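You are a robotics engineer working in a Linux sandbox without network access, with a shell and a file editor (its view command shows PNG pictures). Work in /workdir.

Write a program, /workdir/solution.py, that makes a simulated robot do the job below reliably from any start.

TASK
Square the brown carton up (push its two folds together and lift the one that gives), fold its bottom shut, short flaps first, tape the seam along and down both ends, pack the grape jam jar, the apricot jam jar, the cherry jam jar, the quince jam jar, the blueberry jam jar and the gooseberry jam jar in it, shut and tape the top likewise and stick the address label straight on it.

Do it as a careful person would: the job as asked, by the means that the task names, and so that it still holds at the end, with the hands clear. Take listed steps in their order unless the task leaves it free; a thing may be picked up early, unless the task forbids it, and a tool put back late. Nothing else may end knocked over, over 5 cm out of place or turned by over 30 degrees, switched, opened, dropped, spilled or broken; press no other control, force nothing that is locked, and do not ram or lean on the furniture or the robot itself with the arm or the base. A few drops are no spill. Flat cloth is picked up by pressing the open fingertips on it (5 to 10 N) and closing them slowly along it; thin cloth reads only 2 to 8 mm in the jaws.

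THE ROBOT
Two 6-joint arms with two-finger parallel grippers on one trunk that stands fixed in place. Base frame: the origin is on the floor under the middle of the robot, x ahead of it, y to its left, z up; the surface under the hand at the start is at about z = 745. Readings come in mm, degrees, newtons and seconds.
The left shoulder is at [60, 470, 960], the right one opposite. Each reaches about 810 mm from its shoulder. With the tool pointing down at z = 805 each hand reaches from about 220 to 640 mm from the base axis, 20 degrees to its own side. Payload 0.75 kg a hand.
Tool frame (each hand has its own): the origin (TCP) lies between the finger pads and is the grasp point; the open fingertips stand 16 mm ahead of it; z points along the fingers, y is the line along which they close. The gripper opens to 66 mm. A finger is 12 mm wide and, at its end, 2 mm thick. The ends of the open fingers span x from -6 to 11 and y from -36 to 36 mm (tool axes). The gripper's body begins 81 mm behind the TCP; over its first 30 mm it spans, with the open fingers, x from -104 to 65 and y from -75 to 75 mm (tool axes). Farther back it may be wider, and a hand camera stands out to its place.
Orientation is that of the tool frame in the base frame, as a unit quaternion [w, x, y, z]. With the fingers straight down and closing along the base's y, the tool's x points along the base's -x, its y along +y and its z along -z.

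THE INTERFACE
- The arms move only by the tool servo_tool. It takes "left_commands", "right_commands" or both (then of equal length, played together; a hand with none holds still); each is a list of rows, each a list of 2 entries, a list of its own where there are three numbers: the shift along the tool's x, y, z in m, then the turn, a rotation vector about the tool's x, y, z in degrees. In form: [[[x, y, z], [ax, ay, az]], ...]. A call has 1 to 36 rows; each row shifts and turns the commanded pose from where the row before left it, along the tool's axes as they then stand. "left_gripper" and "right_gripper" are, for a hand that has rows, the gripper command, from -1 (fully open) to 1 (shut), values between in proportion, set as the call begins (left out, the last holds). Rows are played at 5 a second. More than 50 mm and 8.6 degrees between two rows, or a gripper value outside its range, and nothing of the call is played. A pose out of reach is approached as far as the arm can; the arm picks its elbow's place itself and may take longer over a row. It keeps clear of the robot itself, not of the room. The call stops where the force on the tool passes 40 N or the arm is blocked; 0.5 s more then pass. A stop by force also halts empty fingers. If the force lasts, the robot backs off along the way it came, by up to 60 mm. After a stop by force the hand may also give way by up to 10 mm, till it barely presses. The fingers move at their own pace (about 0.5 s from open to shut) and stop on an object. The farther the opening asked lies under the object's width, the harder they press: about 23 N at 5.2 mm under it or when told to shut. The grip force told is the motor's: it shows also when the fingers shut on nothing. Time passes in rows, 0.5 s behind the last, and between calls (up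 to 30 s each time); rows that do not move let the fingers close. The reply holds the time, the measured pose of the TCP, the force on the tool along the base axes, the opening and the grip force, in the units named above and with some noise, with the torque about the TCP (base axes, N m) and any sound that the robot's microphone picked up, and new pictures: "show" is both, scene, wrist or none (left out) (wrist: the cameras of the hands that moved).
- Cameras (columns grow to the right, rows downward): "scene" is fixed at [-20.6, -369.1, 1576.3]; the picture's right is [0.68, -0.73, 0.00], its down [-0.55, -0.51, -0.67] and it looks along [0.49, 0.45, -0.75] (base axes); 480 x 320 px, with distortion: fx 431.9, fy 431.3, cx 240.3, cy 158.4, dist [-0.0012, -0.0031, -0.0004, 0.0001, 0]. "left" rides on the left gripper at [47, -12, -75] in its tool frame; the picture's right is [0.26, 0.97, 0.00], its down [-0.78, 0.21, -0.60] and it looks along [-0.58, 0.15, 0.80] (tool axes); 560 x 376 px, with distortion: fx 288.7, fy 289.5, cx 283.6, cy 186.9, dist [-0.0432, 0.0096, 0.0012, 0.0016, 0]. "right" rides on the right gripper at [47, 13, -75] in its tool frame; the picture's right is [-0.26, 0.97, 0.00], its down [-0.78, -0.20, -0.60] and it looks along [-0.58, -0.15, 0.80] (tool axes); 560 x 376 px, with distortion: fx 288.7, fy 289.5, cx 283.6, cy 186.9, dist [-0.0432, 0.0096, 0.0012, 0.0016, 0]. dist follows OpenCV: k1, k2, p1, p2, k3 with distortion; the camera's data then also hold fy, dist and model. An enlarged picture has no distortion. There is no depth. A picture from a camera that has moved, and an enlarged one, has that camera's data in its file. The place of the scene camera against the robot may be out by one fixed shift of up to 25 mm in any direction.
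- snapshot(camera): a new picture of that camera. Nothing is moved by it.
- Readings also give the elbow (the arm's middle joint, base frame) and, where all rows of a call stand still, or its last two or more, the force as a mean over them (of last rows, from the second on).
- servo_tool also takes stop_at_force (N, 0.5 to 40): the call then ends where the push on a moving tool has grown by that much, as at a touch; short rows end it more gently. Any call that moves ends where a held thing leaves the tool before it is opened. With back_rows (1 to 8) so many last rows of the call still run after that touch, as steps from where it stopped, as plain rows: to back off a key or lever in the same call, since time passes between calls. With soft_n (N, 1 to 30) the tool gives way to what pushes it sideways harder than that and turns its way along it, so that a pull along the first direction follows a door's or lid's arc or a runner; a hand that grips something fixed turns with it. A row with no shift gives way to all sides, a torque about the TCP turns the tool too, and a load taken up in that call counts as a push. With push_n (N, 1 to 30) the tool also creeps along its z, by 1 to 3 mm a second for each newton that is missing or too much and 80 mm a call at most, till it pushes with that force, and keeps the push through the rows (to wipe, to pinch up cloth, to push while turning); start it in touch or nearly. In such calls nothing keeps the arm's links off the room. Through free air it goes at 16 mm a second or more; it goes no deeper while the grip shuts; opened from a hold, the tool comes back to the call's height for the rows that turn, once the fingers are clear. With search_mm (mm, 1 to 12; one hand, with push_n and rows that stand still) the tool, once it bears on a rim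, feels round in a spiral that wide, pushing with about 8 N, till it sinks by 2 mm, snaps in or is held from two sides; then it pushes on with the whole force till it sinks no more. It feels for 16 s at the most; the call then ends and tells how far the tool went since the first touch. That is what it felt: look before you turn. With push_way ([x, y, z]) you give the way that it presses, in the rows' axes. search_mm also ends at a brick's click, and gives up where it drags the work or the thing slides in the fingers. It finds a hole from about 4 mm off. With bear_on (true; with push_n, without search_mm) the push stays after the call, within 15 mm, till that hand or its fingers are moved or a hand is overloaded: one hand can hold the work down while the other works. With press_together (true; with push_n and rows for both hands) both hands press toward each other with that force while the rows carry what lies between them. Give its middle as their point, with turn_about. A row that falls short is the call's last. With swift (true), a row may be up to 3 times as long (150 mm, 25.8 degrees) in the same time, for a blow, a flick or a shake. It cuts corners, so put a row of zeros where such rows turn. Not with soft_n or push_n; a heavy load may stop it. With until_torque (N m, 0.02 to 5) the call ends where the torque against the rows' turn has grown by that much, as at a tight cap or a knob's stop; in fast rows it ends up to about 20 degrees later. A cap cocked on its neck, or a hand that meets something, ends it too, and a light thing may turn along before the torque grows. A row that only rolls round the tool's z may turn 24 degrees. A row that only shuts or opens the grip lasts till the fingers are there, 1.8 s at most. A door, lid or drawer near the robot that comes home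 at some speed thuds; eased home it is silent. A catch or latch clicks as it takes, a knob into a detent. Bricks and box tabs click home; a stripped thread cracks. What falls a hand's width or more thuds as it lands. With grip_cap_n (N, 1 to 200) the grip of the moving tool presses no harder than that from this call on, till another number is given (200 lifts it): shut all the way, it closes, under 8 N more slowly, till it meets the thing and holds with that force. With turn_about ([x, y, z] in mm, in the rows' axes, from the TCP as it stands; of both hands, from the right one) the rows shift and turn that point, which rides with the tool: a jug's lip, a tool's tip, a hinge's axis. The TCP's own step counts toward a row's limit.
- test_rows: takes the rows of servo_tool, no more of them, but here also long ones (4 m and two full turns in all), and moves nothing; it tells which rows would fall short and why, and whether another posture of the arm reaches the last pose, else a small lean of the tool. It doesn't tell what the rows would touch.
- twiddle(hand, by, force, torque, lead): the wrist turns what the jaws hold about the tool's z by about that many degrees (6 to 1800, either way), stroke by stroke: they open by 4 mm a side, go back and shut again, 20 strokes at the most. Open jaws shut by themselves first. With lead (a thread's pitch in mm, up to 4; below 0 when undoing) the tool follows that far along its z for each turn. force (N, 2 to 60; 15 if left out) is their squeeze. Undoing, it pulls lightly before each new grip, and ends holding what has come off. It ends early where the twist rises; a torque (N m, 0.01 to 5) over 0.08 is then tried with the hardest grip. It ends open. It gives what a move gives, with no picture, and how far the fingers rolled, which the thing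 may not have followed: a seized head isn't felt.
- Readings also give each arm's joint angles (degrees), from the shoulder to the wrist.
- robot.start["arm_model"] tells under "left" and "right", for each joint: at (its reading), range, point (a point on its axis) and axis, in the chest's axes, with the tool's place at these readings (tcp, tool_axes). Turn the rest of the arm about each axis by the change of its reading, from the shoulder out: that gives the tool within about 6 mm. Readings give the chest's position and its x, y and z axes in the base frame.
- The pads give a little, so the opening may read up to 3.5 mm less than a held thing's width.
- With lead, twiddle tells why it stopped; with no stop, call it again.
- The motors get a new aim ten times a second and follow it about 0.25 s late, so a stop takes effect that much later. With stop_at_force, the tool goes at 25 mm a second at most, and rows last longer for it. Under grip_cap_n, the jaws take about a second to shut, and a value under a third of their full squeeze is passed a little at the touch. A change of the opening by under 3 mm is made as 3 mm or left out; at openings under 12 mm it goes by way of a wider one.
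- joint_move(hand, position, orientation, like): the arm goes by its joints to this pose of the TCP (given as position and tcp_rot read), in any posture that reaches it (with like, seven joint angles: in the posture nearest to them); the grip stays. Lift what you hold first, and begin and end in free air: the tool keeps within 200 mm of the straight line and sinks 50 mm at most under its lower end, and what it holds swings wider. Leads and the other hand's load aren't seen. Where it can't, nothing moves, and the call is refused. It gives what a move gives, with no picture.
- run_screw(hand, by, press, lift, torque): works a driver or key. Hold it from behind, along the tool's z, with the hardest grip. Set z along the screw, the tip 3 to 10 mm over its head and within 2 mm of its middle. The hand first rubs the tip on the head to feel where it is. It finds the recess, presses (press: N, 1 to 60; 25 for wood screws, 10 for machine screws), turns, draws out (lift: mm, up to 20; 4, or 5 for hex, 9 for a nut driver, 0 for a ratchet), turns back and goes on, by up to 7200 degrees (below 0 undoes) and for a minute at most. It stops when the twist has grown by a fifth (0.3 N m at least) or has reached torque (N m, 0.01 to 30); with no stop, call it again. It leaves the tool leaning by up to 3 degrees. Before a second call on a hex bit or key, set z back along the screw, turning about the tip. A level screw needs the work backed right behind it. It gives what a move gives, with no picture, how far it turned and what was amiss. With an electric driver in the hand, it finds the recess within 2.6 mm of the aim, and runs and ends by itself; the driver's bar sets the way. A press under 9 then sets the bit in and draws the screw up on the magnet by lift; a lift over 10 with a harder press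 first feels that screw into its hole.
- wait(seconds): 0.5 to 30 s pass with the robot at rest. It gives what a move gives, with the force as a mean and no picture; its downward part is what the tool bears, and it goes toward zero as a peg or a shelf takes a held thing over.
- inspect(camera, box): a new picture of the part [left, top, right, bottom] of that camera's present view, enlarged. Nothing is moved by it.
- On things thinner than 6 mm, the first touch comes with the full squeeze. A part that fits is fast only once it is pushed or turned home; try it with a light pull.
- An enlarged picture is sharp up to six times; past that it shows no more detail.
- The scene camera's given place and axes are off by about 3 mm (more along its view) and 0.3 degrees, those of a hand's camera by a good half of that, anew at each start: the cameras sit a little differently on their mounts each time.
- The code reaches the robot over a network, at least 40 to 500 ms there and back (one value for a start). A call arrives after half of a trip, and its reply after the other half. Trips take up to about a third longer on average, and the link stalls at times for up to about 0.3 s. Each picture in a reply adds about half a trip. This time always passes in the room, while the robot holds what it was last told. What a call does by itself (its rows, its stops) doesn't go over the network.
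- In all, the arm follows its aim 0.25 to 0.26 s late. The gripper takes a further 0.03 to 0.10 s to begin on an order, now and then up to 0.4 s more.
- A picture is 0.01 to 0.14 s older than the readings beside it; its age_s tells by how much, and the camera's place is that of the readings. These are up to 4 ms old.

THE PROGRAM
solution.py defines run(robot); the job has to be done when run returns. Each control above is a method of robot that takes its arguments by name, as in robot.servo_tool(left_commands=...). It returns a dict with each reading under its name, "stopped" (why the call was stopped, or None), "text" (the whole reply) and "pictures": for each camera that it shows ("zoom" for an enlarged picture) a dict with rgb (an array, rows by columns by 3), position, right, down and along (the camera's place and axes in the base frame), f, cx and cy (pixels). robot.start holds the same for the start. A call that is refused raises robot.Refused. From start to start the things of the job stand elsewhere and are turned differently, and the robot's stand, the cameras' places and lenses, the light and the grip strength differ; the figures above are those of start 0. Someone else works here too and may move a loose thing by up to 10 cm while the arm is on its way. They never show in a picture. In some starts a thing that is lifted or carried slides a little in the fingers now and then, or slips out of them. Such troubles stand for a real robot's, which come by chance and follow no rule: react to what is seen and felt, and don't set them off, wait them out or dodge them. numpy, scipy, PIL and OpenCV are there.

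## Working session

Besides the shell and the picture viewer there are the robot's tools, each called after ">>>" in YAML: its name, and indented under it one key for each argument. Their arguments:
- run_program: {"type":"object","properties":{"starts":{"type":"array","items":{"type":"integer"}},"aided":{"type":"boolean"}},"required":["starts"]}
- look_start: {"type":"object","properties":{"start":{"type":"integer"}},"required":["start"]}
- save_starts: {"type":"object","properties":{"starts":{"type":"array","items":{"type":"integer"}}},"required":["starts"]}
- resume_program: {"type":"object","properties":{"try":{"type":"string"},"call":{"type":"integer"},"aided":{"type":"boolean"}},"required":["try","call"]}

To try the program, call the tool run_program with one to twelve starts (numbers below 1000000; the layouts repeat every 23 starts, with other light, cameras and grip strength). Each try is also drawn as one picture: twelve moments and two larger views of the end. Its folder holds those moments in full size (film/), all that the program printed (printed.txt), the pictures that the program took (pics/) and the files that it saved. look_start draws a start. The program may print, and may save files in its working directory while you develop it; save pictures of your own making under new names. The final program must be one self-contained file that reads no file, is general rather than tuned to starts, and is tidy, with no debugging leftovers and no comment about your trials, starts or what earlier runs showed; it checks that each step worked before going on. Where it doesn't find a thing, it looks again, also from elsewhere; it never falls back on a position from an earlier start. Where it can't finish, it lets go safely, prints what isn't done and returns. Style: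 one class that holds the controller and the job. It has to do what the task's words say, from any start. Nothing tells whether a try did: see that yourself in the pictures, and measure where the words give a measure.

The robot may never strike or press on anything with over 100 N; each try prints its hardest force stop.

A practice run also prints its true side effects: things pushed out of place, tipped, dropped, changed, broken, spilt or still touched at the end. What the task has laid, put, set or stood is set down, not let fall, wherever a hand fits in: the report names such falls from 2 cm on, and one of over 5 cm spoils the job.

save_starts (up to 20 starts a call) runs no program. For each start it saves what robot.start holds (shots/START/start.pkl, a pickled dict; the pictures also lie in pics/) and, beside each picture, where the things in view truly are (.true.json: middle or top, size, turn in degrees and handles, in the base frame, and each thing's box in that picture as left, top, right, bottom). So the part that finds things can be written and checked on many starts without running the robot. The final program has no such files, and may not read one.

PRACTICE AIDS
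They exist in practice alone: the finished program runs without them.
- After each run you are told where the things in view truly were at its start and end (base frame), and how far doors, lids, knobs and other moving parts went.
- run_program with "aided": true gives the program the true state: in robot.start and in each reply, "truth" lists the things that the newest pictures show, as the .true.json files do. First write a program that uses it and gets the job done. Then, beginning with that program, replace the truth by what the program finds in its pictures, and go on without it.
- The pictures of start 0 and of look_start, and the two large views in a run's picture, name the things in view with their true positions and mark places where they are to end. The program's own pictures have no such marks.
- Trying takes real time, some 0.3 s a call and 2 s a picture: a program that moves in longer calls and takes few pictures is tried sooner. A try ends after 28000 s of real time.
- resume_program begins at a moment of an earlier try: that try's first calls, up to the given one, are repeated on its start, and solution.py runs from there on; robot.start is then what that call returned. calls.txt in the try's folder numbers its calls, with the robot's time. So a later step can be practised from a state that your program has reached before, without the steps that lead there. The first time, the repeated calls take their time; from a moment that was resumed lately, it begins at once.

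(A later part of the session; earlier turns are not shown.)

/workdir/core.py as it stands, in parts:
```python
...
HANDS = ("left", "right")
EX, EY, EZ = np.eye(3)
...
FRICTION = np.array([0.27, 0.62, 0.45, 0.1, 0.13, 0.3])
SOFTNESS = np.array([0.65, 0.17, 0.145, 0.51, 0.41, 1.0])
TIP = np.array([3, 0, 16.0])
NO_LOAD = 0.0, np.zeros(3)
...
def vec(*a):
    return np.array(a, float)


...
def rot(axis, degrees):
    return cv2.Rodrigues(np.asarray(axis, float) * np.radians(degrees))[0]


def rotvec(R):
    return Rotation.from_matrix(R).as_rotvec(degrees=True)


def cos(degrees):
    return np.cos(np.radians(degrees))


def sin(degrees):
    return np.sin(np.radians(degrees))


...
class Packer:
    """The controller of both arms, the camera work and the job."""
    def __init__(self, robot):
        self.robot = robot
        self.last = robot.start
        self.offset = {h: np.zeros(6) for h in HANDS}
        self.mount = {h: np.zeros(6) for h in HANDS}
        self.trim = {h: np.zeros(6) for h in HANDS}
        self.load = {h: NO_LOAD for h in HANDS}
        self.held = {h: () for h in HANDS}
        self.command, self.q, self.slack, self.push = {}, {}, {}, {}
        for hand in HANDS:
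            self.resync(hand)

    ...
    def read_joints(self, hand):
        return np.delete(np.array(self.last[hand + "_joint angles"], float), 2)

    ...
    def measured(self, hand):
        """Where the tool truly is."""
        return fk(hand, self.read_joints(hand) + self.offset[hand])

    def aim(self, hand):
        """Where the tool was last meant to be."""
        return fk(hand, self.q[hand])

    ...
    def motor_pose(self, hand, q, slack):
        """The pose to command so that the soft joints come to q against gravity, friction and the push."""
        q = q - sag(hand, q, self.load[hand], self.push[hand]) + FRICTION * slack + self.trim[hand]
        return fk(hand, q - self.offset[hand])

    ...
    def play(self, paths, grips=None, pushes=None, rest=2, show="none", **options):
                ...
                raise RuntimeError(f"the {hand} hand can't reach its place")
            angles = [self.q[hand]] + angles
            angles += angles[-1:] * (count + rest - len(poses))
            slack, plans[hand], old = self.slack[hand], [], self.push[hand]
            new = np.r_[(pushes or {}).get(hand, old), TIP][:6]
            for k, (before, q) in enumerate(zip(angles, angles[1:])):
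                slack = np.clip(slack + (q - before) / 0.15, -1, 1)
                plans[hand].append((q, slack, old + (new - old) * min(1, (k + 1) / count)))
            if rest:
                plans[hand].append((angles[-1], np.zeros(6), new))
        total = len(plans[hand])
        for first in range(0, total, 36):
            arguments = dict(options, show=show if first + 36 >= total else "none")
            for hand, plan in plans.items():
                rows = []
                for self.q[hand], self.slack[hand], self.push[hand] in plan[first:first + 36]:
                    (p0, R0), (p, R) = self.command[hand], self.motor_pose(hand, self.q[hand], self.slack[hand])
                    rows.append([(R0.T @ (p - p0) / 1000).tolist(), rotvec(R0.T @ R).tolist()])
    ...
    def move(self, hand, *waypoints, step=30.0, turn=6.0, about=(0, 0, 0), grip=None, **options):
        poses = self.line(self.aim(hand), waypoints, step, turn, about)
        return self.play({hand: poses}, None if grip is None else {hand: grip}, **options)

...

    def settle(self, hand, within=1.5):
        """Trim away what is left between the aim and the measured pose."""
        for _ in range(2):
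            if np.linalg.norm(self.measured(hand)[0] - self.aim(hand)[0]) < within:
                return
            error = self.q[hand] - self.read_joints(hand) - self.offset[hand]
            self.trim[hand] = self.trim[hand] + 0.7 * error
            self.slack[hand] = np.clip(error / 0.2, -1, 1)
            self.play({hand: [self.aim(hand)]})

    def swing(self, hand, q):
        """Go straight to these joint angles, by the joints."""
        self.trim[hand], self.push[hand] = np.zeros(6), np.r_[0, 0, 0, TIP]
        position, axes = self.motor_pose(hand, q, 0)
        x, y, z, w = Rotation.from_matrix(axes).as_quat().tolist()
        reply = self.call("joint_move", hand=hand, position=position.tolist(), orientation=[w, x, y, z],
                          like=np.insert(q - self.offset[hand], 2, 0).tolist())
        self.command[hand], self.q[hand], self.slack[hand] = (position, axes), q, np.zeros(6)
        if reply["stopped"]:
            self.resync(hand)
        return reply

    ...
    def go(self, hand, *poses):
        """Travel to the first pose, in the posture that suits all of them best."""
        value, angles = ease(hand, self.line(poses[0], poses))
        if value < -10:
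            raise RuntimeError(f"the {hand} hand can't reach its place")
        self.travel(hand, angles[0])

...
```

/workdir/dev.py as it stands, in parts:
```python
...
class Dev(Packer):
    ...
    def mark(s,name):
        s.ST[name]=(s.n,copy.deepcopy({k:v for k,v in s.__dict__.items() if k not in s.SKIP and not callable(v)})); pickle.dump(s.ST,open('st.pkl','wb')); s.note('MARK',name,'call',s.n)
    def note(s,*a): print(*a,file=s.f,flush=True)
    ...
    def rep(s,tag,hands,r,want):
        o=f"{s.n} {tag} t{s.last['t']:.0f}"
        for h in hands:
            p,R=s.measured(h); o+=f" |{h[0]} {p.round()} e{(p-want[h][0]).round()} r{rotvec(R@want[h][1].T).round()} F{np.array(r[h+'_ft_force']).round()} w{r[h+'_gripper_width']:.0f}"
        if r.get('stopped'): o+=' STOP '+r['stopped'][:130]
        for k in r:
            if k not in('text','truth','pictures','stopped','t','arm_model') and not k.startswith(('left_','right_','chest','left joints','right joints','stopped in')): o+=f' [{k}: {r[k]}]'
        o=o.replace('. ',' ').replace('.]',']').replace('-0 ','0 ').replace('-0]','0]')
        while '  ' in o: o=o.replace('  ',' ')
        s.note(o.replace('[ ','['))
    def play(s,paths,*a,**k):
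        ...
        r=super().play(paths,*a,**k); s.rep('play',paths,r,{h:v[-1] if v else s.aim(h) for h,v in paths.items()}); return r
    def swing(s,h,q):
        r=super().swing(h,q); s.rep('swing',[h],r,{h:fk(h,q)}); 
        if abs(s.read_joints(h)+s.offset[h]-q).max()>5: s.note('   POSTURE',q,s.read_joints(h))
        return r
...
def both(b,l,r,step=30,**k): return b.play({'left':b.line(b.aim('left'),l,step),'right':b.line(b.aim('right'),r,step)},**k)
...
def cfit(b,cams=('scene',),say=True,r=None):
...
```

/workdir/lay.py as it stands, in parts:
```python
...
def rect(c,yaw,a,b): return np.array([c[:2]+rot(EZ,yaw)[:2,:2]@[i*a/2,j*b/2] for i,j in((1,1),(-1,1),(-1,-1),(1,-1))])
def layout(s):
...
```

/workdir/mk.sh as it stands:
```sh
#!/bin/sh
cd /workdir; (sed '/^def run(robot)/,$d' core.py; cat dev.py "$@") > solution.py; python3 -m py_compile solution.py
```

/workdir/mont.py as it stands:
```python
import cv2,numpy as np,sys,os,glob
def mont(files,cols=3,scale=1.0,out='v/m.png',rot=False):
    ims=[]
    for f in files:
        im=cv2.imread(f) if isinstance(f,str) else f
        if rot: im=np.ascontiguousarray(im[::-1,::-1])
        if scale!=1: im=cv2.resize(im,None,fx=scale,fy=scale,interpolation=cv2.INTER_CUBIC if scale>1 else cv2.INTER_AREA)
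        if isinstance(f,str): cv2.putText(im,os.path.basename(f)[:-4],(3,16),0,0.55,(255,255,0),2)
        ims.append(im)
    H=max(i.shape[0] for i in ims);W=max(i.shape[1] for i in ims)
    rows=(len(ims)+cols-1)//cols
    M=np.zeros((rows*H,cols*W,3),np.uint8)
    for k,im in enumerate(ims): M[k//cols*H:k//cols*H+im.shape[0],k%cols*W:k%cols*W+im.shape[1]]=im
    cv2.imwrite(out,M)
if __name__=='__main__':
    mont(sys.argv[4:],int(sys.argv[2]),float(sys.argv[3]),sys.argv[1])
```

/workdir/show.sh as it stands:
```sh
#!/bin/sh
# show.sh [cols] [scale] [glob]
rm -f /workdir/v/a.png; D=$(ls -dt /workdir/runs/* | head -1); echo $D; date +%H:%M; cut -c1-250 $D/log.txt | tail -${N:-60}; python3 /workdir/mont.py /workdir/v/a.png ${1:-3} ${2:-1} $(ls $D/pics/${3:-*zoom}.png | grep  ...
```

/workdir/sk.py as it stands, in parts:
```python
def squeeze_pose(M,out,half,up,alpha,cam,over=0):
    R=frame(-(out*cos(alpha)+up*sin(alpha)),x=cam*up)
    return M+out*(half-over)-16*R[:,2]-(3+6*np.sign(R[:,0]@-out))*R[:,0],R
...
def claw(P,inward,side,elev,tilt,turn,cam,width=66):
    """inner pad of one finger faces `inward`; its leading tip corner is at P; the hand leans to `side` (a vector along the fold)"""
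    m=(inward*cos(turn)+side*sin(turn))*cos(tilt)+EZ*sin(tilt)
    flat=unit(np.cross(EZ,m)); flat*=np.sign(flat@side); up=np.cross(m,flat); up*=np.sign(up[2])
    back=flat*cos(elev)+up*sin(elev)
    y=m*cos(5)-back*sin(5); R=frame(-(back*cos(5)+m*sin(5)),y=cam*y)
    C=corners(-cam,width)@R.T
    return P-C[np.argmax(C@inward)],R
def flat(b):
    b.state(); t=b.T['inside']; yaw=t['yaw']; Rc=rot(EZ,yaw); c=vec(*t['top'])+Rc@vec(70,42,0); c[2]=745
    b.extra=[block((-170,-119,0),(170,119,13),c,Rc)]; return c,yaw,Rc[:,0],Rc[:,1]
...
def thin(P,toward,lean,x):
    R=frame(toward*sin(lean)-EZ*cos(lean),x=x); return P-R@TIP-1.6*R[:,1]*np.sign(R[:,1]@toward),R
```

```bash
cd /workdir && N=45 ./show.sh 3 1 '*left'
```

```text
/workdir/runs/039_start4
02:26
   STATE  carton:[329, 48, 747] y0.0 t0 inside:[329, 6, 818] y0.0 tNone lw=2
28 play t50 |l [548 60 780] e[-1 0 2] r[0 0 0] F[4 -2 -1] w66 |r [223 57 773] e[1 -1 0] r[0 0 0] F[0 0 0] w0
29 play t52 |l [549 59 765] e[1 -1 2] r[0 0 0] F[-4 3 1] w66 |r [221 57 757] e[0 -1 0] r[0 0 0] F[-3 -13 2] w0
30 play t55 |r [227 57 757] e[0 -1 -1] r[0 0 0] F[-4 -11 1] w0
   FIT A [228.5  46.8 748.7] u [0.4 0. ] w [-0.01, 1.0, -0.0] th 2.1 rms 0.2  
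MARK b call 31
32 play t58 |l [538 65 760] e[4 5 -2] r[0 0 0] F[12 -5 0] w66
   FIT A [224.1  43.4 748.6] u [1.3 0.2] w [-0.02, 1.0, -0.0] th 2.0 rms 0.2  
33 play t61 |l [537 65 761] e[3 4 -1] r[0 0 0] F[7 -2 -2] w66 |r [225 56 756] e[-1 0 -2] r[0 0 0] F[-2 4 2] w0
   FIT A [223.6  43.6 748.5] u [1.3 0.2] w [-0.02, 1.0, -0.0] th 2.0 rms 0.2  
34 play t63 |l [537 64 771] e[3 4 -2] r[0 0 0] F[6 0 -3] w66
   FIT A [223.3  43.4 749. ] u [1.3 1.5] w [-0.02, 1.0, 0.0] th 2.0 rms 0.2  
35 play t66 |l [536 66 779] e[3 5 -3] r[0 0 0] F[3 2 -4] w66
   FIT A [223.1  43.2 748.6] u [1.6 3.2] w [-0.03, 1.0, -0.0] th 2.2 rms 0.2  
36 play t68 |l [535 65 789] e[4 4 -3] r[0 0 0] F[1 2 -1] w66
   FIT A [222.6  43.4 749. ] u [1.3 4.6] w [-0.02, 1.0, -0.0] th 2.1 rms 0.2  
37 play t71 |l [535 64 789] e[4 3 -3] r[0 0 0] F[17 -6 -3] w66 |r [224 55 756] e[-3 -2 -2] r[0 0 0] F[-7 -3 3] w0
   FIT A [222.4  42.5 749. ] u [1.3 4.7] w [-0.02, 1.0, -0.0] th 2.0 rms 0.2  
38 play t74 |l [535 64 789] e[4 3 -3] r[0 0 0] F[19 -5 -3] w66 |r [224 55 756] e[-3 -2 -2] r[0 0 0] F[-13 -12 2] w0
   FIT A [222.   42.7 748.8] u [1.1 4.8] w [-0.02, 1.0, 0.0] th 2.1 rms 0.2  
39 play t76 |l [534 62 792] e[3 1 0] r[0 -1 0] F[15 0 -1] w66 |r [224 56 756] e[-3 -1 -2] r[0 1 0] F[-20 -16 3] w0
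   FIT A [222.1  43.5 748.2] u [0.7 5.4] w [-0.01, 1.0, 0.0] th 2.1 rms 0.2  
40 play t80 |l [532 60 810] e[5 0 4] r[0 -1 0] F[8 4 0] w66
   FIT A [222.5  43.5 748.4] u [0.5 8.5] w [-0.01, 1.0, 0.0] th 2.1 rms 0.2  
41 play t82 |l [529 63 830] e[7 2 8] r[-1 -2 0] F[9 3 0] w66
   FIT A [222.5  44.  748.3] u [ 0.8 12. ] w [-0.01, 1.0, 0.0] th 2.1 rms 0.2  
42 play t85 |l [522 65 856] e[13 4 13] r[-1 -2 1] F[18 0 4] w66
   FIT A [222.3  43.9 748. ] u [ 1.2 16.6] w [-0.02, 1.0, 0.0] th 2.0 rms 0.1  
```

```bash
cd /workdir
cat > t5.py <<'E'
import lay,numpy as np
from core import *
np.set_printoptions(precision=0,suppress=True,linewidth=200)
for s in range(23):
    L=lay.layout(s); c,y=L['flat']; R=rot(EZ,y)[:2,:2]; A=c-170*R[:,0]
    F=lay.rect(*L['feeder'],120,118); Bd=lay.rect(*L['board'],270,180); Lb=lay.rect(*L['label'],76,114)
    f=lambda P:' '.join('(%d,%d)'%tuple(p) for p in P)
    near=lambda P,sg:P[np.argsort(P[:,0])[:2]][np.argsort(sg*P[np.argsort(P[:,0])[:2]][:,1])]
    print(s,'A(%d,%d)'%tuple(A),'yaw%d'%y,'| feeder',f(near(F,-1)),'labx %d'%Lb[:,0].min(),'| board',f(Bd[np.argsort(Bd[:,1])[:2]]),'minx %d'%Bd[:,0].min())
E
python3 t5.py; python3 lay.py
```

```text
0 A(236,15) yaw10 | feeder (457,-223) (454,-343) labx 431 | board (353,165) (528,204) minx 294
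1 A(207,-49) yaw11 | feeder (414,-148) (401,-268) labx 380 | board (426,265) (314,406) minx 314
2 A(203,-59) yaw1 | feeder (362,-195) (385,-313) labx 342 | board (394,220) (645,318) minx 329
3 A(247,3) yaw-17 | feeder (465,-247) (438,-364) labx 419 | board (187,226) (457,233) minx 182
4 A(217,37) yaw0 | feeder (406,-117) (413,-237) labx 384 | board (368,239) (607,365) minx 284
5 A(197,-78) yaw-3 | feeder (414,-219) (351,-321) labx 342 | board (243,98) (499,184) minx 186
6 A(328,217) yaw-70 | feeder (434,-114) (431,-234) labx 408 | board (504,289) (272,427) minx 272
7 A(302,108) yaw-23 | feeder (524,-119) (458,-220) labx 450 | board (638,277) (372,325) minx 372
8 A(221,59) yaw-2 | feeder (379,-153) (397,-272) labx 358 | board (395,283) (574,303) minx 365
9 A(349,212) yaw-94 | feeder (415,-176) (433,-295) labx 394 | board (512,242) (615,390) minx 290
10 A(281,40) yaw-6 | feeder (435,-111) (408,-228) labx 389 | board (570,194) (301,219) minx 301
11 A(211,22) yaw13 | feeder (459,-134) (424,-249) labx 408 | board (407,195) (567,278) minx 283
12 A(246,-92) yaw10 | feeder (444,-206) (462,-325) labx 423 | board (503,190) (340,268) minx 340
13 A(283,-81) yaw-7 | feeder (509,-290) (494,-409) labx 473 | board (546,75) (319,221) minx 319
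14 A(279,-169) yaw8 | feeder (424,-294) (413,-413) labx 391 | board (437,78) (311,206) minx 311
15 A(249,-81) yaw-6 | feeder (377,-323) (410,-438) labx 360 | board (424,95) (264,177) minx 264
16 A(270,-29) yaw1 | feeder (397,-205) (442,-316) labx 383 | board (272,250) (529,333) minx 216
17 A(302,-51) yaw11 | feeder (541,-168) (528,-288) labx 507 | board (687,237) (417,250) minx 417
18 A(207,-11) yaw10 | feeder (426,-141) (393,-256) labx 376 | board (278,309) (542,369) minx 239
19 A(396,-153) yaw89 | feeder (451,-175) (451,-295) labx 427 | board (418,229) (660,348) minx 339
20 A(282,-45) yaw-10 | feeder (446,-245) (441,-365) labx 418 | board (581,205) (311,208) minx 311
21 A(294,-58) yaw3 | feeder (441,-202) (428,-322) labx 407 | board (335,96) (605,102) minx 331
22 A(278,-96) yaw1 | feeder (479,-272) (506,-389) labx 460 | board (485,115) (314,171) minx 314
```

View /workdir/v/b.png

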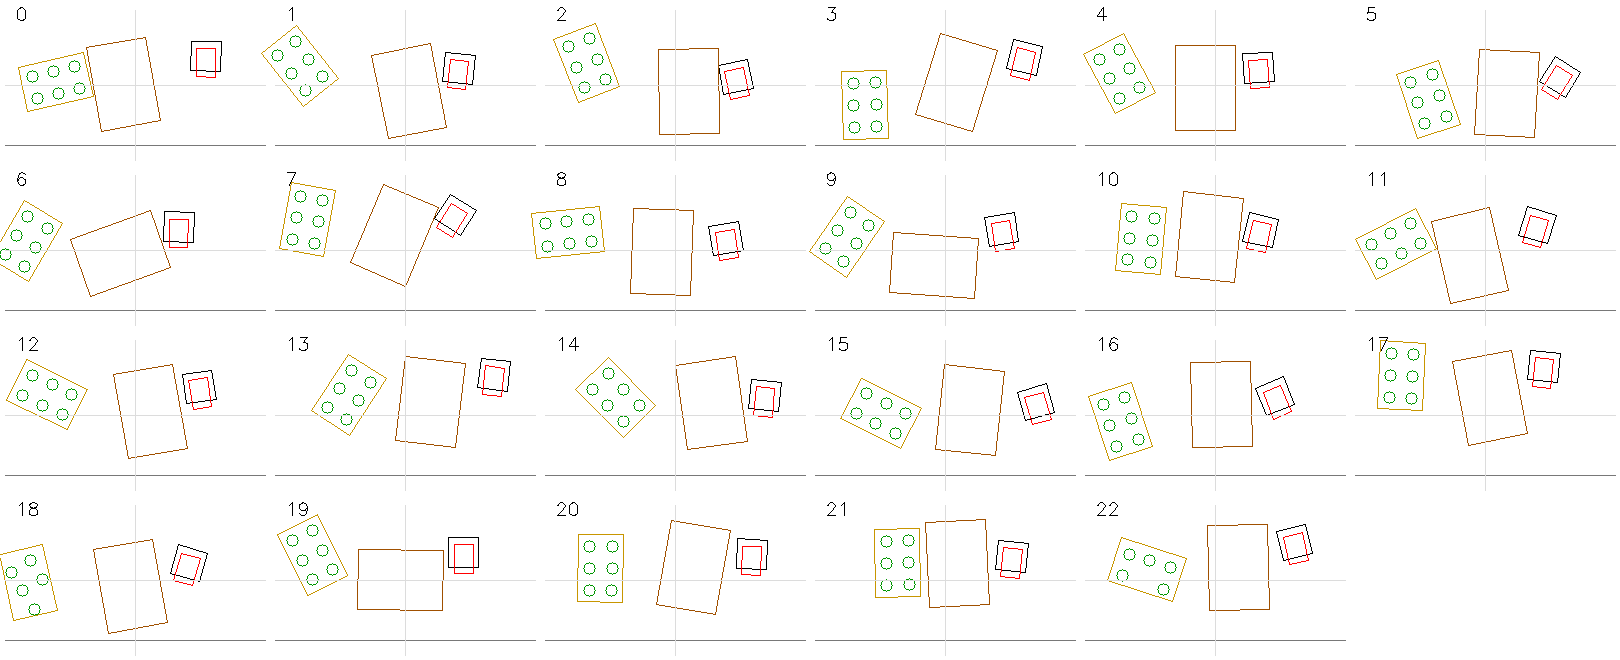

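```bash
cd /workdir && cat > e19.py <<'E'
RESUME=('026_start4','a')
def job(b):
    b.push={h:np.r_[0,0,0,TIP] for h in HANDS}; dz,dr=-3.2*EZ,-3.7*EZ
    c,yaw,ex,ey=flat(b); b.fixed=b.fixed[:5]
    def edge(c,yaw,side,x,over,dz=0):
        R=rot(EZ,yaw); return squeeze_pose(c+R[:,0]*x+(1+dz)*EZ,side*R[:,1],123,EZ,78,1,over)
    c1=vec(357,50,745); y1=0
    for h,sd in(('left',1),('right',-1)): b.go(h,edge(c,yaw,sd,-50,-12,40),edge(c1,y1,sd,-50,0))
    two=lambda L,step,**k:both(b,[edge(c,y,1,-50,o,dz) for c,y,o,dz in L],[edge(c,y,-1,-50,o,dz) for c,y,o,dz in L],step,**k)
    two([(c,yaw,-10,15)],20,grips={'left':66,'right':66}); two([(c,yaw,-10,0)],5)
    two([(c,yaw,5,0)],3); two([(c1,y1,5,0)],10); two([(c1,y1,-10,0),(c1,y1,-15,60)],8)
    c,yaw,ex,ey=flat(b); A=c-170*ex; B=c+170*ex; b.note(A,B)
    g=lambda y,z:thin(A+110*ex-y*ey+z*EZ+dr,ey,45,ex)
    f=lambda P,tilt=22:claw(P+dz-35*ey,-ex,ey,45,tilt,-12,1)
    b.go('right',g(135,45),g(110,0)); b.go('left',f(B+10*ex+45*EZ),f(B))
    b.move('right',g(135,20),grip=0); b.mark('a')
    for y,z in ((135,-3),(135,9),(122,9),(114,9),(112,6),(110,3),(108,0)):
        Packer.move(b,'right',g(y,z),step=2); e=b.measured('right')[0]-b.aim('right')[0]
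        b.note(f'y {e@ey-y:.1f} z {z+e[2]:.1f} Fz',b.last['right_ft_force'][2]); cfit(b)
    b.move('right',g(108,0),pushes={'right':-8*EZ}); A1,R,_=cfit(b); ex1=R[:,0]; c=A1+170*ex1; c[2]=745; B=c+170*ex1
    b.move('left',f(B+10*ex+20*EZ),f(B+10*ex),step=4); b.mark('b')
    def arc(th,over=0,low=0): return c+(30+140*cos(th)-over+low*-cos(th))*ex1+((140-low)*sin(th))*EZ
    cfit(b,r=b.move('left',f(arc(0,7)),step=3,show='scene'))
    for th in (6,12): cfit(b,r=b.move('left',f(arc(th,7,2)),step=4,show='both'))
    if b.fit[2]<7: return
    cfit(b,r=b.move('right',g(98,0),step=3,show='both'))
    for th in (18,25): cfit(b,r=b.move('left',f(arc(th,7,2)),step=4,show='both'))
    cfit(b,r=b.move('right',g(92,0),step=3,pushes={'right':-14*EZ},show='both'))
    if b.fit[2]<15: return
    for t0,t1 in ((30,45),(50,70),(75,90),(95,105)): cfit(b,r=b.move('left',*[f(arc(th,3,8)) for th in range(t0,t1+1,5)],step=12,show='both'))
    b.mark('c')
E
./mk.sh sk.py e19.py
```

```text
(no output)
```

>>> resume_program:
  try: "026_start4"
  call: 14
  aided: true

```text
start 4: the program ran to its end; ended at 87 s after 34 calls; force stops 0; side effects: jam carton left bottom is still touched; picture: runs/040_start4/film.png
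truly, at the start (base frame, mm): grape jam jar middle [544.0, 383.0, 783.0], turned 126.0 degrees; brown carton inside top [317.0, -5.0, 818.0], turned 0.0 degrees; apricot jam jar middle [503.0, 463.0, 783.0], turned 104.0 degrees; cherry jam jar middle [467.0, 342.0, 783.0], turned 138.0 degrees; quince jam jar middle [425.0, 422.0, 783.0], turned 113.0 degrees; blueberry jam jar middle [389.0, 301.0, 783.0], turned 118.0 degrees; gooseberry jam jar middle [347.0, 381.0, 783.0], turned 130.0 degrees; address label middle [443.0, -176.0, 820.0], turned -87.0 degrees; brown carton left wall middle [286.0, 37.0, 753.0], turned to 2.0 degrees (shut 90.0, open 0.0); brown carton left bottom flap middle [287.0, -43.0, 753.0], turned to 0.0 degrees (shut 90.0, open 0.0); brown carton left top flap middle [286.0, 116.0, 753.0], turned to 0.0 degrees (shut 90.0, open 0.0); brown carton front bottom flap middle [317.0, -47.0, 747.0], turned to 0.0 degrees (shut 90.0, open 0.0); brown carton front top flap middle [316.0, 121.0, 747.0], turned to 0.0 degrees (shut 90.0, open 0.0); brown carton back wall middle [456.0, 38.0, 756.0], turned to 178.0 degrees (shut 90.0, open 0.0); brown carton back bottom flap middle [457.0, -46.0, 756.0], turned to 0.0 degrees (shut 90.0, open 0.0); brown carton back top flap middle [456.0, 121.0, 756.0], turned to 0.0 degrees (shut 90.0, open 0.0)
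truly, at the end (base frame, mm): brown carton middle [285.0, 61.0, 747.0], turned 3.0 degrees; brown carton inside top [287.0, 19.0, 819.0], turned 3.0 degrees; apricot jam jar middle [503.0, 463.0, 783.0], turned 104.0 degrees; cherry jam jar middle [467.0, 342.0, 783.0], turned 138.0 degrees; quince jam jar middle [425.0, 422.0, 783.0], turned 113.0 degrees; blueberry jam jar middle [389.0, 301.0, 783.0], turned 118.0 degrees; gooseberry jam jar middle [347.0, 381.0, 783.0], turned 130.0 degrees; address label middle [443.0, -176.0, 820.0], turned -87.0 degrees; brown carton front bottom flap middle [289.0, -22.0, 747.0], turned to -0.2 degrees (shut 90.0, open 0.0); brown carton left bottom flap middle [259.0, -20.0, 753.0], turned to 0.7 degrees (shut 90.0, open 0.0); brown carton back bottom flap middle [429.0, -15.0, 756.0], turned to 0.4 degrees (shut 90.0, open 0.0); brown carton back wall middle [425.0, 69.0, 756.0], turned to 178.0 degrees (shut 90.0, open 0.0); brown carton left wall middle [255.0, 60.0, 753.0], turned to 2.0 degrees (shut 90.0, open 0.0); brown carton back top flap middle [420.0, 152.0, 755.0], turned to 0.4 degrees (shut 90.0, open 0.0); label feeder middle [469.0, -175.0, 782.0], turned -87.0 degrees; jam parcel leaflet middle [691.0, -8.0, 878.0], turned -90.0 degrees
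truly, parts that move: brown carton left wall turns from 90 (shut) to 0 (open) degrees: 2 at the start, 2 to 2 on the way, 2 at the end; brown carton left bottom flap turns from 90 (shut) to 0 (open) degrees: 0 at the start, 0 to 0.7 on the way, 0.7 at the end; brown carton left top flap turns from 90 (shut) to 0 (open) degrees: 0 at the start, 0 to 0 on the way, 0 at the end; brown carton front bottom flap turns from 90 (shut) to 0 (open) degrees: 0 at the start, -0.3 to 0 on the way, -0.2 at the end; brown carton front top flap turns from 90 (shut) to 0 (open) degrees: 0 at the start, 0 to 0 on the way, 0 at the end; brown carton back wall turns from 90 (shut) to 0 (open) degrees: 178 at the start, 178 to 178 on the way, 178 at the end; brown carton back bottom flap turns from 90 (shut) to 0 (open) degrees: 0 at the start, 0 to 0.5 on the way, 0.4 at the end; brown carton back top flap turns from 90 (shut) to 0 (open) degrees: 0 at the start, 0 to 0.4 on the way, 0.4 at the end
```

```bash
cd /workdir && N=45 ./show.sh 3 1 '*right'
```

```text
/workdir/runs/040_start4
02:32
17 swing t28 |r [337 -109 796] e[0 2 -4] r[-1 0 1] F[6 8 -4] w0
18 play t30 |l [337 181 775] e[0 -1 0] r[0 0 0] F[0 0 -1] w66 |r [339 -107 776] e[2 2 1] r[0 0 0] F[1 1 0] w66
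19 play t32 |l [337 181 760] e[0 -1 0] r[0 0 0] F[1 -2 -1] w66 |r [338 -107 759] e[1 1 -1] r[0 0 0] F[0 1 0] w66
20 play t34 |l [339 171 759] e[2 4 -1] r[0 0 1] F[-1 3 0] w66 |r [338 -97 759] e[1 -4 -1] r[0 0 0] F[-4 -7 -1] w66
21 play t37 |l [307 183 760] e[0 3 0] r[0 0 0] F[0 2 2] w66 |r [311 -84 758] e[4 -4 -2] r[0 0 0] F[2 0 -2] w66
22 play t40 |l [308 201 820] e[1 1 0] r[0 0 0] F[-2 2 0] w66 |r [307 -101 817] e[0 -1 -2] r[0 0 0] F[-2 -4 -1] w66
   STATE  carton:[289, 51, 747] y1.0 t0 inside:[290, 9, 819] y1.0 tNone lw=2
[189.3  49.2 745. ] [529.2  55.2 745. ]
24 swing t43 |r [297 -94 863] e[-2 2 -3] r[-1 0 1] F[5 7 -4] w66
25 swing t45 |r [299 -93 802] e[0 3 6] r[0 0 0] F[-1 0 5] w66
26 swing t47 |l [510 21 886] e[-2 0 5] r[0 -1 0] F[-12 8 0] w66
27 swing t49 |l [513 18 821] e[2 -3 11] r[0 -1 0] F[2 -2 4] w66
28 play t50 |r [298 -95 772] e[-1 2 0] r[0 0 0] F[0 0 -2] w0
MARK a call 28
29 play t54 |r [298 -96 752] e[-1 1 4] r[0 0 0] F[-4 -5 7] w0
y -134.2 z 0.8 Fz 6.9
   FIT A [189.   49.1 748.7] u [1.1 0. ] w [-0.02, 1.0, -0.0] th 2.1 rms 0.2  
31 play t58 |r [298 -96 760] e[-1 1 -1] r[0 0 0] F[2 1 -2] w0
y -134.4 z 8.3 Fz -2.0
   FIT A [189.   49.1 748.7] u [1.1 0. ] w [-0.02, 1.0, -0.0] th 2.1 rms 0.2  
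33 play t61 |r [300 -83 761] e[1 0 1] r[0 0 0] F[0 1 1] w0
y -121.6 z 9.5 Fz 1.4
   FIT A [189.   49.1 748.7] u [1.1 0. ] w [-0.02, 1.0, -0.0] th 2.1 rms 0.2  
35 play t64 |r [301 -76 763] e[3 -1 2] r[0 0 0] F[-2 -2 -1] w0
y -114.7 z 11.1 Fz -0.9
   FIT A [190.2  53.6 748.7] u [0.7 0. ] w [-0.01, 1.0, -0.0] th 2.1 rms 0.2  
37 play t67 |r [301 -73 762] e[3 1 5] r[0 0 0] F[-1 -1 2] w0
y -111.5 z 11.0 Fz 2.1
   FIT A [191.   56.6 748.7] u [0.6 0. ] w [-0.01, 1.0, -0.0] th 2.1 rms 0.2  
39 play t69 |r [302 -72 762] e[3 0 7] r[0 0 0] F[-1 0 1] w0
y -110.4 z 10.4 Fz 1.0
   FIT A [191.9  58.6 748.7] u [0.5 0. ] w [-0.01, 1.0, -0.0] th 2.1 rms 0.2  
41 play t72 |r [302 -71 762] e[3 -1 10] r[1 0 0] F[-3 -6 7] w0
y -109.5 z 10.4 Fz 6.9
   FIT A [192.3  59.6 748.7] u [0.4 0. ] w [-0.01, 1.0, -0.0] th 2.1 rms 0.2  
43 play t74 |r [302 -71 761] e[4 -2 10] r[1 0 0] F[-3 -5 11] w0 [right hand out of reach, approached as far as the arm can: row 1 (row 1: the arm would meet the robot's body; short by 3.0 mm and 0.0 degrees)]
   FIT A [192.4  59.5 748.7] u [0.5 0. ] w [-0.01, 1.0, -0.0] th 2.1 rms 0.2  
45 play t79 |l [517 29 766] e[3 0 1] r[0 0 0] F[5 -3 -1] w66
MARK b call 45
46 play t81 |l [507 34 764] e[9 6 -1] r[0 0 1] F[9 -4 -5] w66
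   FIT A [189.1  58.7 748.7] u [1.3 0. ] w [-0.02, 1.0, -0.0] th 2.1 rms 0.2  
47 play t84 |l [504 38 773] e[9 10 -6] r[0 0 1] F[2 1 -4] w66
   FIT A [185.9  57.3 755.9] u [2.6 0. ] w [-0.05, 1.0, 0.06] th 2.1 rms 0.2  
48 play t87 |l [491 27 791] e[-2 -1 -3] r[0 0 0] F[-1 1 -2] w66
   FIT A [185.   56.4 748.5] u [3.  0.2] w [-0.05, 1.0, -0.0] th 2.0 rms 0.2  ls: cannot access '/workdir/runs/040_start4/pics/*right.png': No such file or directory
```

```bash
cd /workdir && python3 - <<'E'
s=open('core.py').read()
s=s.replace('''        self.load = {h: NO_LOAD for h in HANDS}
''','''        self.friction = {h: FRICTION for h in HANDS}
        self.driven = {h: np.zeros(6) for h in HANDS}
        self.load = {h: NO_LOAD for h in HANDS}
''')
s=s.replace("self.push[hand]) + FRICTION * slack + self.trim[hand]","self.push[hand]) + self.friction[hand] * slack + self.trim[hand]")
s=s.replace('''            if rest:
                plans[hand].append''','''            self.driven[hand] = np.trunc(slack)
            if rest:
                plans[hand].append''')
a=s.index('    def settle('); b=s.index('    def swing(')
s=s[:a]+'''    def settle(self, hand, within=0.8):
        """In free air, close up on the aim, and learn from each joint's shortfall how hard it has to be driven."""
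        for _ in range(6):
            error = self.q[hand] - self.read_joints(hand) - self.offset[hand]
            way, self.driven[hand] = self.driven[hand], np.zeros(6)
            self.trim[hand] = self.trim[hand] + abs(way) * error / 2
            self.friction[hand] = np.clip(self.friction[hand] + way * error / 2, 0.3 * FRICTION, 2.5 * FRICTION)
            if np.linalg.norm(self.measured(hand)[0] - self.aim(hand)[0]) < within:
                return
            self.slack[hand] = np.sign(error) * (abs(error) * LEVERS > within / 4)
            self.play({hand: [self.aim(hand)]})

'''+s[b:]
s=s.replace("TIP = np.array([3, 0, 16.0])","LEVERS = np.array([8, 8, 6, 3, 3.5, 0.8])\nTIP = np.array([3, 0, 16.0])")
s=s.replace('''        self.command[hand], self.q[hand], self.slack[hand] = (position, axes), q, np.zeros(6)
''','''        self.command[hand], self.q[hand] = (position, axes), q
        self.slack[hand], self.driven[hand] = np.zeros(6), np.zeros(6)
''')
open('core.py','w').write(s)
s=open('dev.py').read()
s=s.replace('''o+=f" |{h[0]} {p.round()} e{(p-want[h][0]).round()} r{rotvec(R@want[h][1].T).round()} F''','''o+=f" |{h[0]} {p.round()} e{(p-want[h][0]).round(1)} r{np.linalg.norm(rotvec(R@want[h][1].T)):.0f} F''')
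open('dev.py','w').write(s)
E
cat > e19.py <<'E'
RESUME=('040_start4','a')
def job(b):
    dz,dr=-3.2*EZ,-3.7*EZ
    c,yaw,ex,ey=flat(b); A=c-170*ex; B=c+170*ex
    g=lambda y,z:thin(A+120*ex-y*ey+z*EZ+dr,rot(EZ,8)@ey,45,ex)
    f=lambda P,tilt=22:claw(P+dz-35*ey,-ex,ey,45,tilt,-12,1)
    def at(y,z,**k):
        b.move('right',g(y,z),step=2,**k); e=b.measured('right')[0]-b.aim('right')[0]; return z+e[2]
    b.move('right',g(140,10)); b.settle('right'); dr=dr+at(140,-4)*EZ; b.note('table',dr)
    at(140,6); b.settle('right'); at(126,6); b.settle('right',0.6); b.note(b.friction['right']/FRICTION)
    at(114,6); cfit(b); at(111,3); cfit(b); b.note('LANDED',at(108,-1)); cfit(b)
    b.move('right',g(108,2),pushes={'right':-8*EZ}); A1,R,_=cfit(b); ex1=R[:,0]; c=A1+170*ex1; c[2]=745; B=c+170*ex1
    b.move('left',f(B+10*ex+20*EZ),f(B+10*ex+3*EZ),step=4); b.settle('left'); b.move('left',f(B+10*ex)); b.mark('b')
    def arc(th,over=0,low=0): return c+(30+140*cos(th)-over+low*-cos(th))*ex1+((140-low)*sin(th))*EZ
    cfit(b,r=b.move('left',f(arc(0,5)),step=3,show='scene'))
    for th in (6,12): cfit(b,r=b.move('left',f(arc(th,5,2)),step=4,show='both'))
    if b.fit[2]<7: return
    cfit(b,r=b.move('right',g(98,2),step=3,show='both'))
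    for th in (18,25): cfit(b,r=b.move('left',f(arc(th,5,2)),step=4,show='both'))
    cfit(b,r=b.move('right',g(92,2),step=3,pushes={'right':-14*EZ},show='both'))
    if b.fit[2]<15: return
    for t0,t1 in ((30,45),(50,70),(75,90),(95,105)): cfit(b,r=b.move('left',*[f(arc(th,3,8)) for th in range(t0,t1+1,5)],step=12,show='both'))
    b.mark('c')
E
./mk.sh sk.py e19.py
```

```text
(no output)
```

>>> resume_program:
  try: "040_start4"
  call: 28
  aided: true

```text
start 4: the program ran to its end; ended at 129 s after 40 calls; force stops 0; side effects: jam carton front bottom is still touched; jam carton left bottom is still touched; picture: runs/041_start4/film.png
truly, at the start (base frame, mm): grape jam jar middle [544.0, 383.0, 783.0], turned 126.0 degrees; brown carton inside top [317.0, -5.0, 818.0], turned 0.0 degrees; apricot jam jar middle [503.0, 463.0, 783.0], turned 104.0 degrees; cherry jam jar middle [467.0, 342.0, 783.0], turned 138.0 degrees; quince jam jar middle [425.0, 422.0, 783.0], turned 113.0 degrees; blueberry jam jar middle [389.0, 301.0, 783.0], turned 118.0 degrees; gooseberry jam jar middle [347.0, 381.0, 783.0], turned 130.0 degrees; address label middle [443.0, -176.0, 820.0], turned -87.0 degrees; brown carton left wall middle [286.0, 37.0, 753.0], turned to 2.0 degrees (shut 90.0, open 0.0); brown carton left bottom flap middle [287.0, -43.0, 753.0], turned to 0.0 degrees (shut 90.0, open 0.0); brown carton left top flap middle [286.0, 116.0, 753.0], turned to 0.0 degrees (shut 90.0, open 0.0); brown carton front bottom flap middle [317.0, -47.0, 747.0], turned to 0.0 degrees (shut 90.0, open 0.0); brown carton front top flap middle [316.0, 121.0, 747.0], turned to 0.0 degrees (shut 90.0, open 0.0); brown carton back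 wall middle [456.0, 38.0, 756.0], turned to 178.0 degrees (shut 90.0, open 0.0); brown carton back bottom flap middle [457.0, -46.0, 756.0], turned to 0.0 degrees (shut 90.0, open 0.0); brown carton back top flap middle [456.0, 121.0, 756.0], turned to 0.0 degrees (shut 90.0, open 0.0)
truly, at the end (base frame, mm): brown carton middle [285.0, 65.0, 747.0], turned 2.0 degrees; grape jam jar middle [544.0, 383.0, 783.0], turned 126.0 degrees; brown carton inside top [286.0, 23.0, 819.0], turned 2.0 degrees; apricot jam jar middle [503.0, 463.0, 783.0], turned 104.0 degrees; cherry jam jar middle [467.0, 342.0, 783.0], turned 138.0 degrees; quince jam jar middle [425.0, 422.0, 783.0], turned 113.0 degrees; blueberry jam jar middle [389.0, 301.0, 783.0], turned 118.0 degrees; gooseberry jam jar middle [347.0, 381.0, 783.0], turned 130.0 degrees; address label middle [443.0, -176.0, 820.0], turned -87.0 degrees; brown carton front bottom flap middle [288.0, -19.0, 747.0], turned to -0.4 degrees (shut 90.0, open 0.0); brown carton left bottom flap middle [257.0, -16.0, 760.0], turned to -3.0 degrees (shut 90.0, open 0.0); brown carton right bottom flap middle [457.0, -10.0, 754.0], turned to -0.1 degrees (shut 90.0, open 0.0); brown carton back bottom flap middle [427.0, -15.0, 766.0], turned to 0.2 degrees (shut 90.0, open 0.0); brown carton back wall middle [424.0, 69.0, 766.0], turned to 173.9 degrees (shut 90.0, open 0.0); brown carton left wall middle [254.0, 64.0, 758.0], turned to 6.1 degrees (shut 90.0, open 0.0); brown carton back top flap middle [422.0, 153.0, 765.0], turned to 0.4 degrees (shut 90.0, open 0.0)
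truly, parts that move: brown carton left wall turns from 90 (shut) to 0 (open) degrees: 2 at the start, 2 to 12.1 on the way, 6.1 at the end; brown carton left bottom flap turns from 90 (shut) to 0 (open) degrees: 0 at the start, -3 to 0 on the way, -3 at the end; brown carton left top flap turns from 90 (shut) to 0 (open) degrees: 0 at the start, 0 to 0 on the way, 0 at the end; brown carton front bottom flap turns from 90 (shut) to 0 (open) degrees: 0 at the start, -0.6 to 0 on the way, -0.4 at the end; brown carton front top flap turns from 90 (shut) to 0 (open) degrees: 0 at the start, 0 to 0 on the way, 0 at the end; brown carton back wall turns from 90 (shut) to 0 (open) degrees: 178 at the start, 167.9 to 178 on the way, 173.9 at the end; brown carton back bottom flap turns from 90 (shut) to 0 (open) degrees: 0 at the start, 0 to 0.5 on the way, 0.2 at the end; brown carton back top flap turns from 90 (shut) to 0 (open) degrees: 0 at the start, 0 to 0.4 on the way, 0.4 at the end
```

```bash
cd /workdir && N=60 ./show.sh 3 1 '*scene'
```

```text
/workdir/runs/041_start4
02:36
   STATE  carton:[289, 51, 747] y1.0 t0 inside:[290, 9, 819] y1.0 tNone lw=2
30 play t53 |r [313 -102 762] e[2.2 -1.1 0.7] r0 F[2 1 -1] w0
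31 play t54 |r [310 -102 761] e[-0.8 -0.7 -0.6] r0 F[0 0 0] w0
32 play t56 |r [312 -100 763] e[1.5 1.3 1 ] r0 F[2 1 0] w0
33 play t58 |r [311 -101 762] e[0.3 0.2 0.1] r0 F[2 1 -2] w0
34 play t61 |r [311 -101 752] e[0.1 0.4 4.7] r1 F[-3 -7 9] w0
table [ 0.  0. -3.]
35 play t63 |r [311 -100 758] e[0.9 1 -0.4] r0 F[2 2 -1] w0
36 play t65 |r [309 -103 758] e[-1.2 -1.4 -0.2] r0 F[-2 -2 -1] w0
37 play t67 |r [310 -102 757] e[-0.8 -0.4 -1.5] r0 F[-1 -1 -3] w0
38 play t68 |r [312 -100 759] e[1.3 1 0.6] r0 F[4 2 -2] w0
39 play t70 |r [312 -100 759] e[1.5 0.8 1 ] r0 F[3 2 -1] w0
40 play t72 |r [308 -103 757] e[-2.7 -1.9 -1 ] r1 F[-3 -2 -1] w0
41 play t74 |r [309 -102 758] e[-1.5 -1 -0.2] r0 F[-3 -3 -1] w0
42 play t77 |r [310 -88 759] e[-0.7 -0.5 0.2] r0 F[-2 -1 1] w0
43 play t78 |r [311 -86 758] e[0.8 0.8 -0.6] r0 F[4 3 -4] w0
44 play t80 |r [310 -87 759] e[-0.7 0.7 0.7] r0 F[1 1 -2] w0
45 play t82 |r [310 -87 758] e[-0.1 -0.3 -0.4] r0 F[-2 -2 0] w0
[0.5 1.  0.7 2.5 0.6 0.4]
46 play t85 |r [311 -76 758] e[0.9 -0.4 0 ] r0 F[2 1 -1] w0
   FIT A [189.1  55.8 748.7] u [-0.1  0. ] w [0.0, 1.0, -0.0] th 2.1 rms 0.2  
48 play t88 |r [311 -73 756] e[1.1 -1.2 0.5] r0 F[0 -1 -1] w0
   FIT A [189.1  58.8 748.7] u [-0.4  0. ] w [0.01, 1.0, -0.0] th 2.1 rms 0.2  
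50 play t90 |r [313 -70 756] e[3.5 -0.9 4.5] r0 F[-1 -4 2] w0
LANDED 3.4599978636482547
   FIT A [190.2  60.6 748.6] u [-0.3  0. ] w [0.0, 1.0, -0.0] th 2.1 rms 0.2 lb=-1 
52 play t93 |r [313 -70 756] e[3 -0.7 1.2] r0 F[0 0 4] w0
   FIT A [190.2  60.6 748.7] u [-0.3  0. ] w [0.0, 1.0, -0.0] th 2.1 rms 0.2 lb=-1 
54 play t97 |l [515 25 771] e[2.2 0 2.5] r0 F[4 -3 0] w66
55 play t99 |l [511 26 765] e[-1.2 1.1 -3.1] r0 F[-2 0 -1] w66
56 play t101 |l [511 25 766] e[-0.9 0.1 -2.6] r0 F[4 -2 -2] w66
57 play t103 |l [512 24 767] e[0.1 -0.4 -1.2] r0 F[10 -7 -5] w66
58 play t104 |l [513 25 770] e[1.1 0.1 1.9] r0 F[4 -2 -2] w66
59 play t106 |l [512 25 770] e[-0.3 -0.2 1.9] r0 F[-4 2 0] w66
60 play t108 |l [513 24 770] e[0.4 -0.5 2.2] r0 F[-3 1 0] w66
61 play t110 |l [513 25 768] e[0.3 -0.3 2.3] r0 F[1 0 -1] w66
MARK b call 61
62 play t112 |l [503 29 765] e[6.2 4.5 0 ] r1 F[4 -1 -1] w66
   FIT A [186.8  59.4 749. ] u [ 0.6 -0. ] w [-0.01, 1.0, -0.0] th 2.5 rms 0.2 lb=-1 
63 play t115 |l [502 31 778] e[7.2 6.7 -1.6] r1 F[3 -1 -2] w66
   FIT A [185.2  58.4 748.8] u [ 1.1 -0. ] w [-0.02, 1.0, 0.0] th 7.9 rms 0.2 lb=-1 
64 play t118 |l [500 32 791] e[7.5 7.2 -3.3] r1 F[10 -6 -3] w66
   FIT A [184.6  57.9 748.8] u [ 1.3 -0. ] w [-0.02, 1.0, 0.0] th 12.2 rms 0.2 lb=-1 
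65 play t120 |r [313 -64 755] e[3.2 -4.4 0.5] r0 F[-1 -6 8] w0
   FIT A [184.2  58.5 749. ] u [ 1.3 -0.1] w [-0.02, 1.0, -0.0] th 11.8 rms 0.2 lb=-1 
66 play t123 |l [487 23 807] e[-1.7 -1.4 -0.9] r1 F[7 -6 -2] w66
   FIT A [184.   58.8 749.1] u [ 1.5 -0.1] w [-0.03, 1.0, -0.0] th 6.5 rms 0.2 lb=-3 
67 play t126 |l [482 25 823] e[-0.2 0.6 -0.6] r0 F[-2 2 -2] w66
   FIT A [184.   58.7 749.1] u [ 1.6 -0.1] w [-0.03, 1.0, -0.01] th 6.5 rms 0.2 lb=-3 
68 play t128 |r [315 -59 755] e[5.3 -5.8 0.7] r0 F[-4 -8 12] w0
   FIT A [185.1  62.2 748.8] u [ 1.7 -0. ] w [-0.03, 1.0, -0.0] th 6.2 rms 0.2 lb=-3 
```

```bash
cd /workdir
cat > e19.py <<'E'
RESUME=('041_start4','b')
def job(b):
    dz,dr=-3.2*EZ,-3.0*EZ; A=vec(189.3,49.2,745); ex=rot(EZ,1)@EX; ey=np.cross(EZ,ex)
    g=lambda y,z:thin(A+120*ex-y*ey+z*EZ+dr,rot(EZ,8)@ey,45,ex)
    f=lambda P,tilt=22:claw(P+dz-35*ey,-ex,ey,45,tilt,-12,1)
    A1,R,_=cfit(b); ex1=R[:,0]; c=A1+170*ex1; c[2]=745; B=c+170*ex1
    def arc(th,over=0,low=0): return c+(30+140*cos(th)-over+low*-cos(th))*ex1+((140-low)*sin(th))*EZ
    cfit(b,r=b.move('left',f(arc(0,0)),step=3,show='scene',pushes={'left':-3*ex}))
    cfit(b,r=b.move('left',f(arc(6)),f(arc(10)),step=4,show='scene'))
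    if b.fit[2]<7: return
    cfit(b,r=b.move('right',g(96,2),step=3,show='scene',pushes={'right':-8*EZ+4*ey}))
    cfit(b,r=b.play({'right':[g(96,2)]*3,'left':[f(arc(10))]*3},pushes={'right':-16*EZ+4*ex+2*ey,'left':-5.5*ex},show='scene'))
    for th in (18,25): cfit(b,r=b.move('left',f(arc(th,0,4)),step=4,show='scene'))
    cfit(b,r=b.move('right',g(92,2),step=3,pushes={'right':-16*EZ+4*ex+7*ey},show='scene'))
    if b.fit[2]<15: return
    b.move('right',g(92,2),pushes={'right':-16*EZ+4*ex})
    for t0,t1 in ((30,45),(50,70),(75,85)): cfit(b,r=b.move('left',*[f(arc(th,-3,10)) for th in range(t0,t1+1,5)],step=12,show='scene'))
    b.mark('c')
    cfit(b,r=b.move('left',*[f(arc(th,-3,10)) for th in range(80,34,-5)],f(arc(35,-25,0)),step=15,pushes={'left':0*ex},show='scene'))
    b.move('right',g(100,10),g(140,30),pushes={'right':0*ex}); cfit(b); b.mark('d')
E
./mk.sh sk.py e19.py
```

```text
(no output)
```

>>> resume_program:
  try: "041_start4"
  call: 61
  aided: true

```text
start 4: the program ran to its end; ended at 129 s after 8 calls; force stops 0; side effects: jam carton front bottom is still touched; jam carton left bottom is still touched; picture: runs/042_start4/film.png
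truly, at the start (base frame, mm): grape jam jar middle [544.0, 383.0, 783.0], turned 126.0 degrees; brown carton inside top [317.0, -5.0, 818.0], turned 0.0 degrees; apricot jam jar middle [503.0, 463.0, 783.0], turned 104.0 degrees; cherry jam jar middle [467.0, 342.0, 783.0], turned 138.0 degrees; quince jam jar middle [425.0, 422.0, 783.0], turned 113.0 degrees; blueberry jam jar middle [389.0, 301.0, 783.0], turned 118.0 degrees; gooseberry jam jar middle [347.0, 381.0, 783.0], turned 130.0 degrees; address label middle [443.0, -176.0, 820.0], turned -87.0 degrees; brown carton left wall middle [286.0, 37.0, 753.0], turned to 2.0 degrees (shut 90.0, open 0.0); brown carton left bottom flap middle [287.0, -43.0, 753.0], turned to 0.0 degrees (shut 90.0, open 0.0); brown carton left top flap middle [286.0, 116.0, 753.0], turned to 0.0 degrees (shut 90.0, open 0.0); brown carton front bottom flap middle [317.0, -47.0, 747.0], turned to 0.0 degrees (shut 90.0, open 0.0); brown carton front top flap middle [316.0, 121.0, 747.0], turned to 0.0 degrees (shut 90.0, open 0.0); brown carton back wall middle [456.0, 38.0, 756.0], turned to 178.0 degrees (shut 90.0, open 0.0); brown carton back bottom flap middle [457.0, -46.0, 756.0], turned to 0.0 degrees (shut 90.0, open 0.0); brown carton back top flap middle [456.0, 121.0, 756.0], turned to 0.0 degrees (shut 90.0, open 0.0)
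truly, at the end (base frame, mm): brown carton middle [282.0, 69.0, 747.0], turned 1.0 degrees; grape jam jar middle [544.0, 383.0, 783.0], turned 126.0 degrees; brown carton inside top [283.0, 27.0, 819.0], turned 1.0 degrees; apricot jam jar middle [503.0, 463.0, 783.0], turned 104.0 degrees; cherry jam jar middle [467.0, 342.0, 783.0], turned 138.0 degrees; quince jam jar middle [425.0, 422.0, 783.0], turned 113.0 degrees; blueberry jam jar middle [389.0, 301.0, 783.0], turned 118.0 degrees; gooseberry jam jar middle [347.0, 381.0, 783.0], turned 130.0 degrees; address label middle [443.0, -176.0, 820.0], turned -87.0 degrees; brown carton front bottom flap middle [284.0, -15.0, 747.0], turned to -0.3 degrees (shut 90.0, open 0.0); brown carton left bottom flap middle [253.0, -12.0, 763.0], turned to -3.5 degrees (shut 90.0, open 0.0); brown carton back bottom flap middle [423.0, -12.0, 769.0], turned to 1.2 degrees (shut 90.0, open 0.0); brown carton right bottom flap middle [454.0, -7.0, 756.0], turned to -0.5 degrees (shut 90.0, open 0.0); brown carton back wall middle [421.0, 72.0, 770.0], turned to 172.1 degrees (shut 90.0, open 0.0); brown carton right wall middle [452.0, 73.0, 756.0], turned to 7.9 degrees (shut 90.0, open 0.0); brown carton left wall middle [251.0, 68.0, 760.0], turned to 7.9 degrees (shut 90.0, open 0.0)
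truly, parts that move: brown carton left wall turns from 90 (shut) to 0 (open) degrees: 2 at the start, 2 to 12.3 on the way, 7.9 at the end; brown carton left bottom flap turns from 90 (shut) to 0 (open) degrees: 0 at the start, -3.5 to 0 on the way, -3.5 at the end; brown carton left top flap turns from 90 (shut) to 0 (open) degrees: 0 at the start, 0 to 0 on the way, 0 at the end; brown carton front bottom flap turns from 90 (shut) to 0 (open) degrees: 0 at the start, -0.5 to 0.1 on the way, -0.3 at the end; brown carton front top flap turns from 90 (shut) to 0 (open) degrees: 0 at the start, 0 to 0 on the way, 0 at the end; brown carton back wall turns from 90 (shut) to 0 (open) degrees: 178 at the start, 167.7 to 178 on the way, 172.1 at the end; brown carton back bottom flap turns from 90 (shut) to 0 (open) degrees: 0 at the start, 0 to 1.4 on the way, 1.2 at the end; brown carton back top flap turns from 90 (shut) to 0 (open) degrees: 0 at the start, 0 to 0.4 on the way, 0.4 at the end
```

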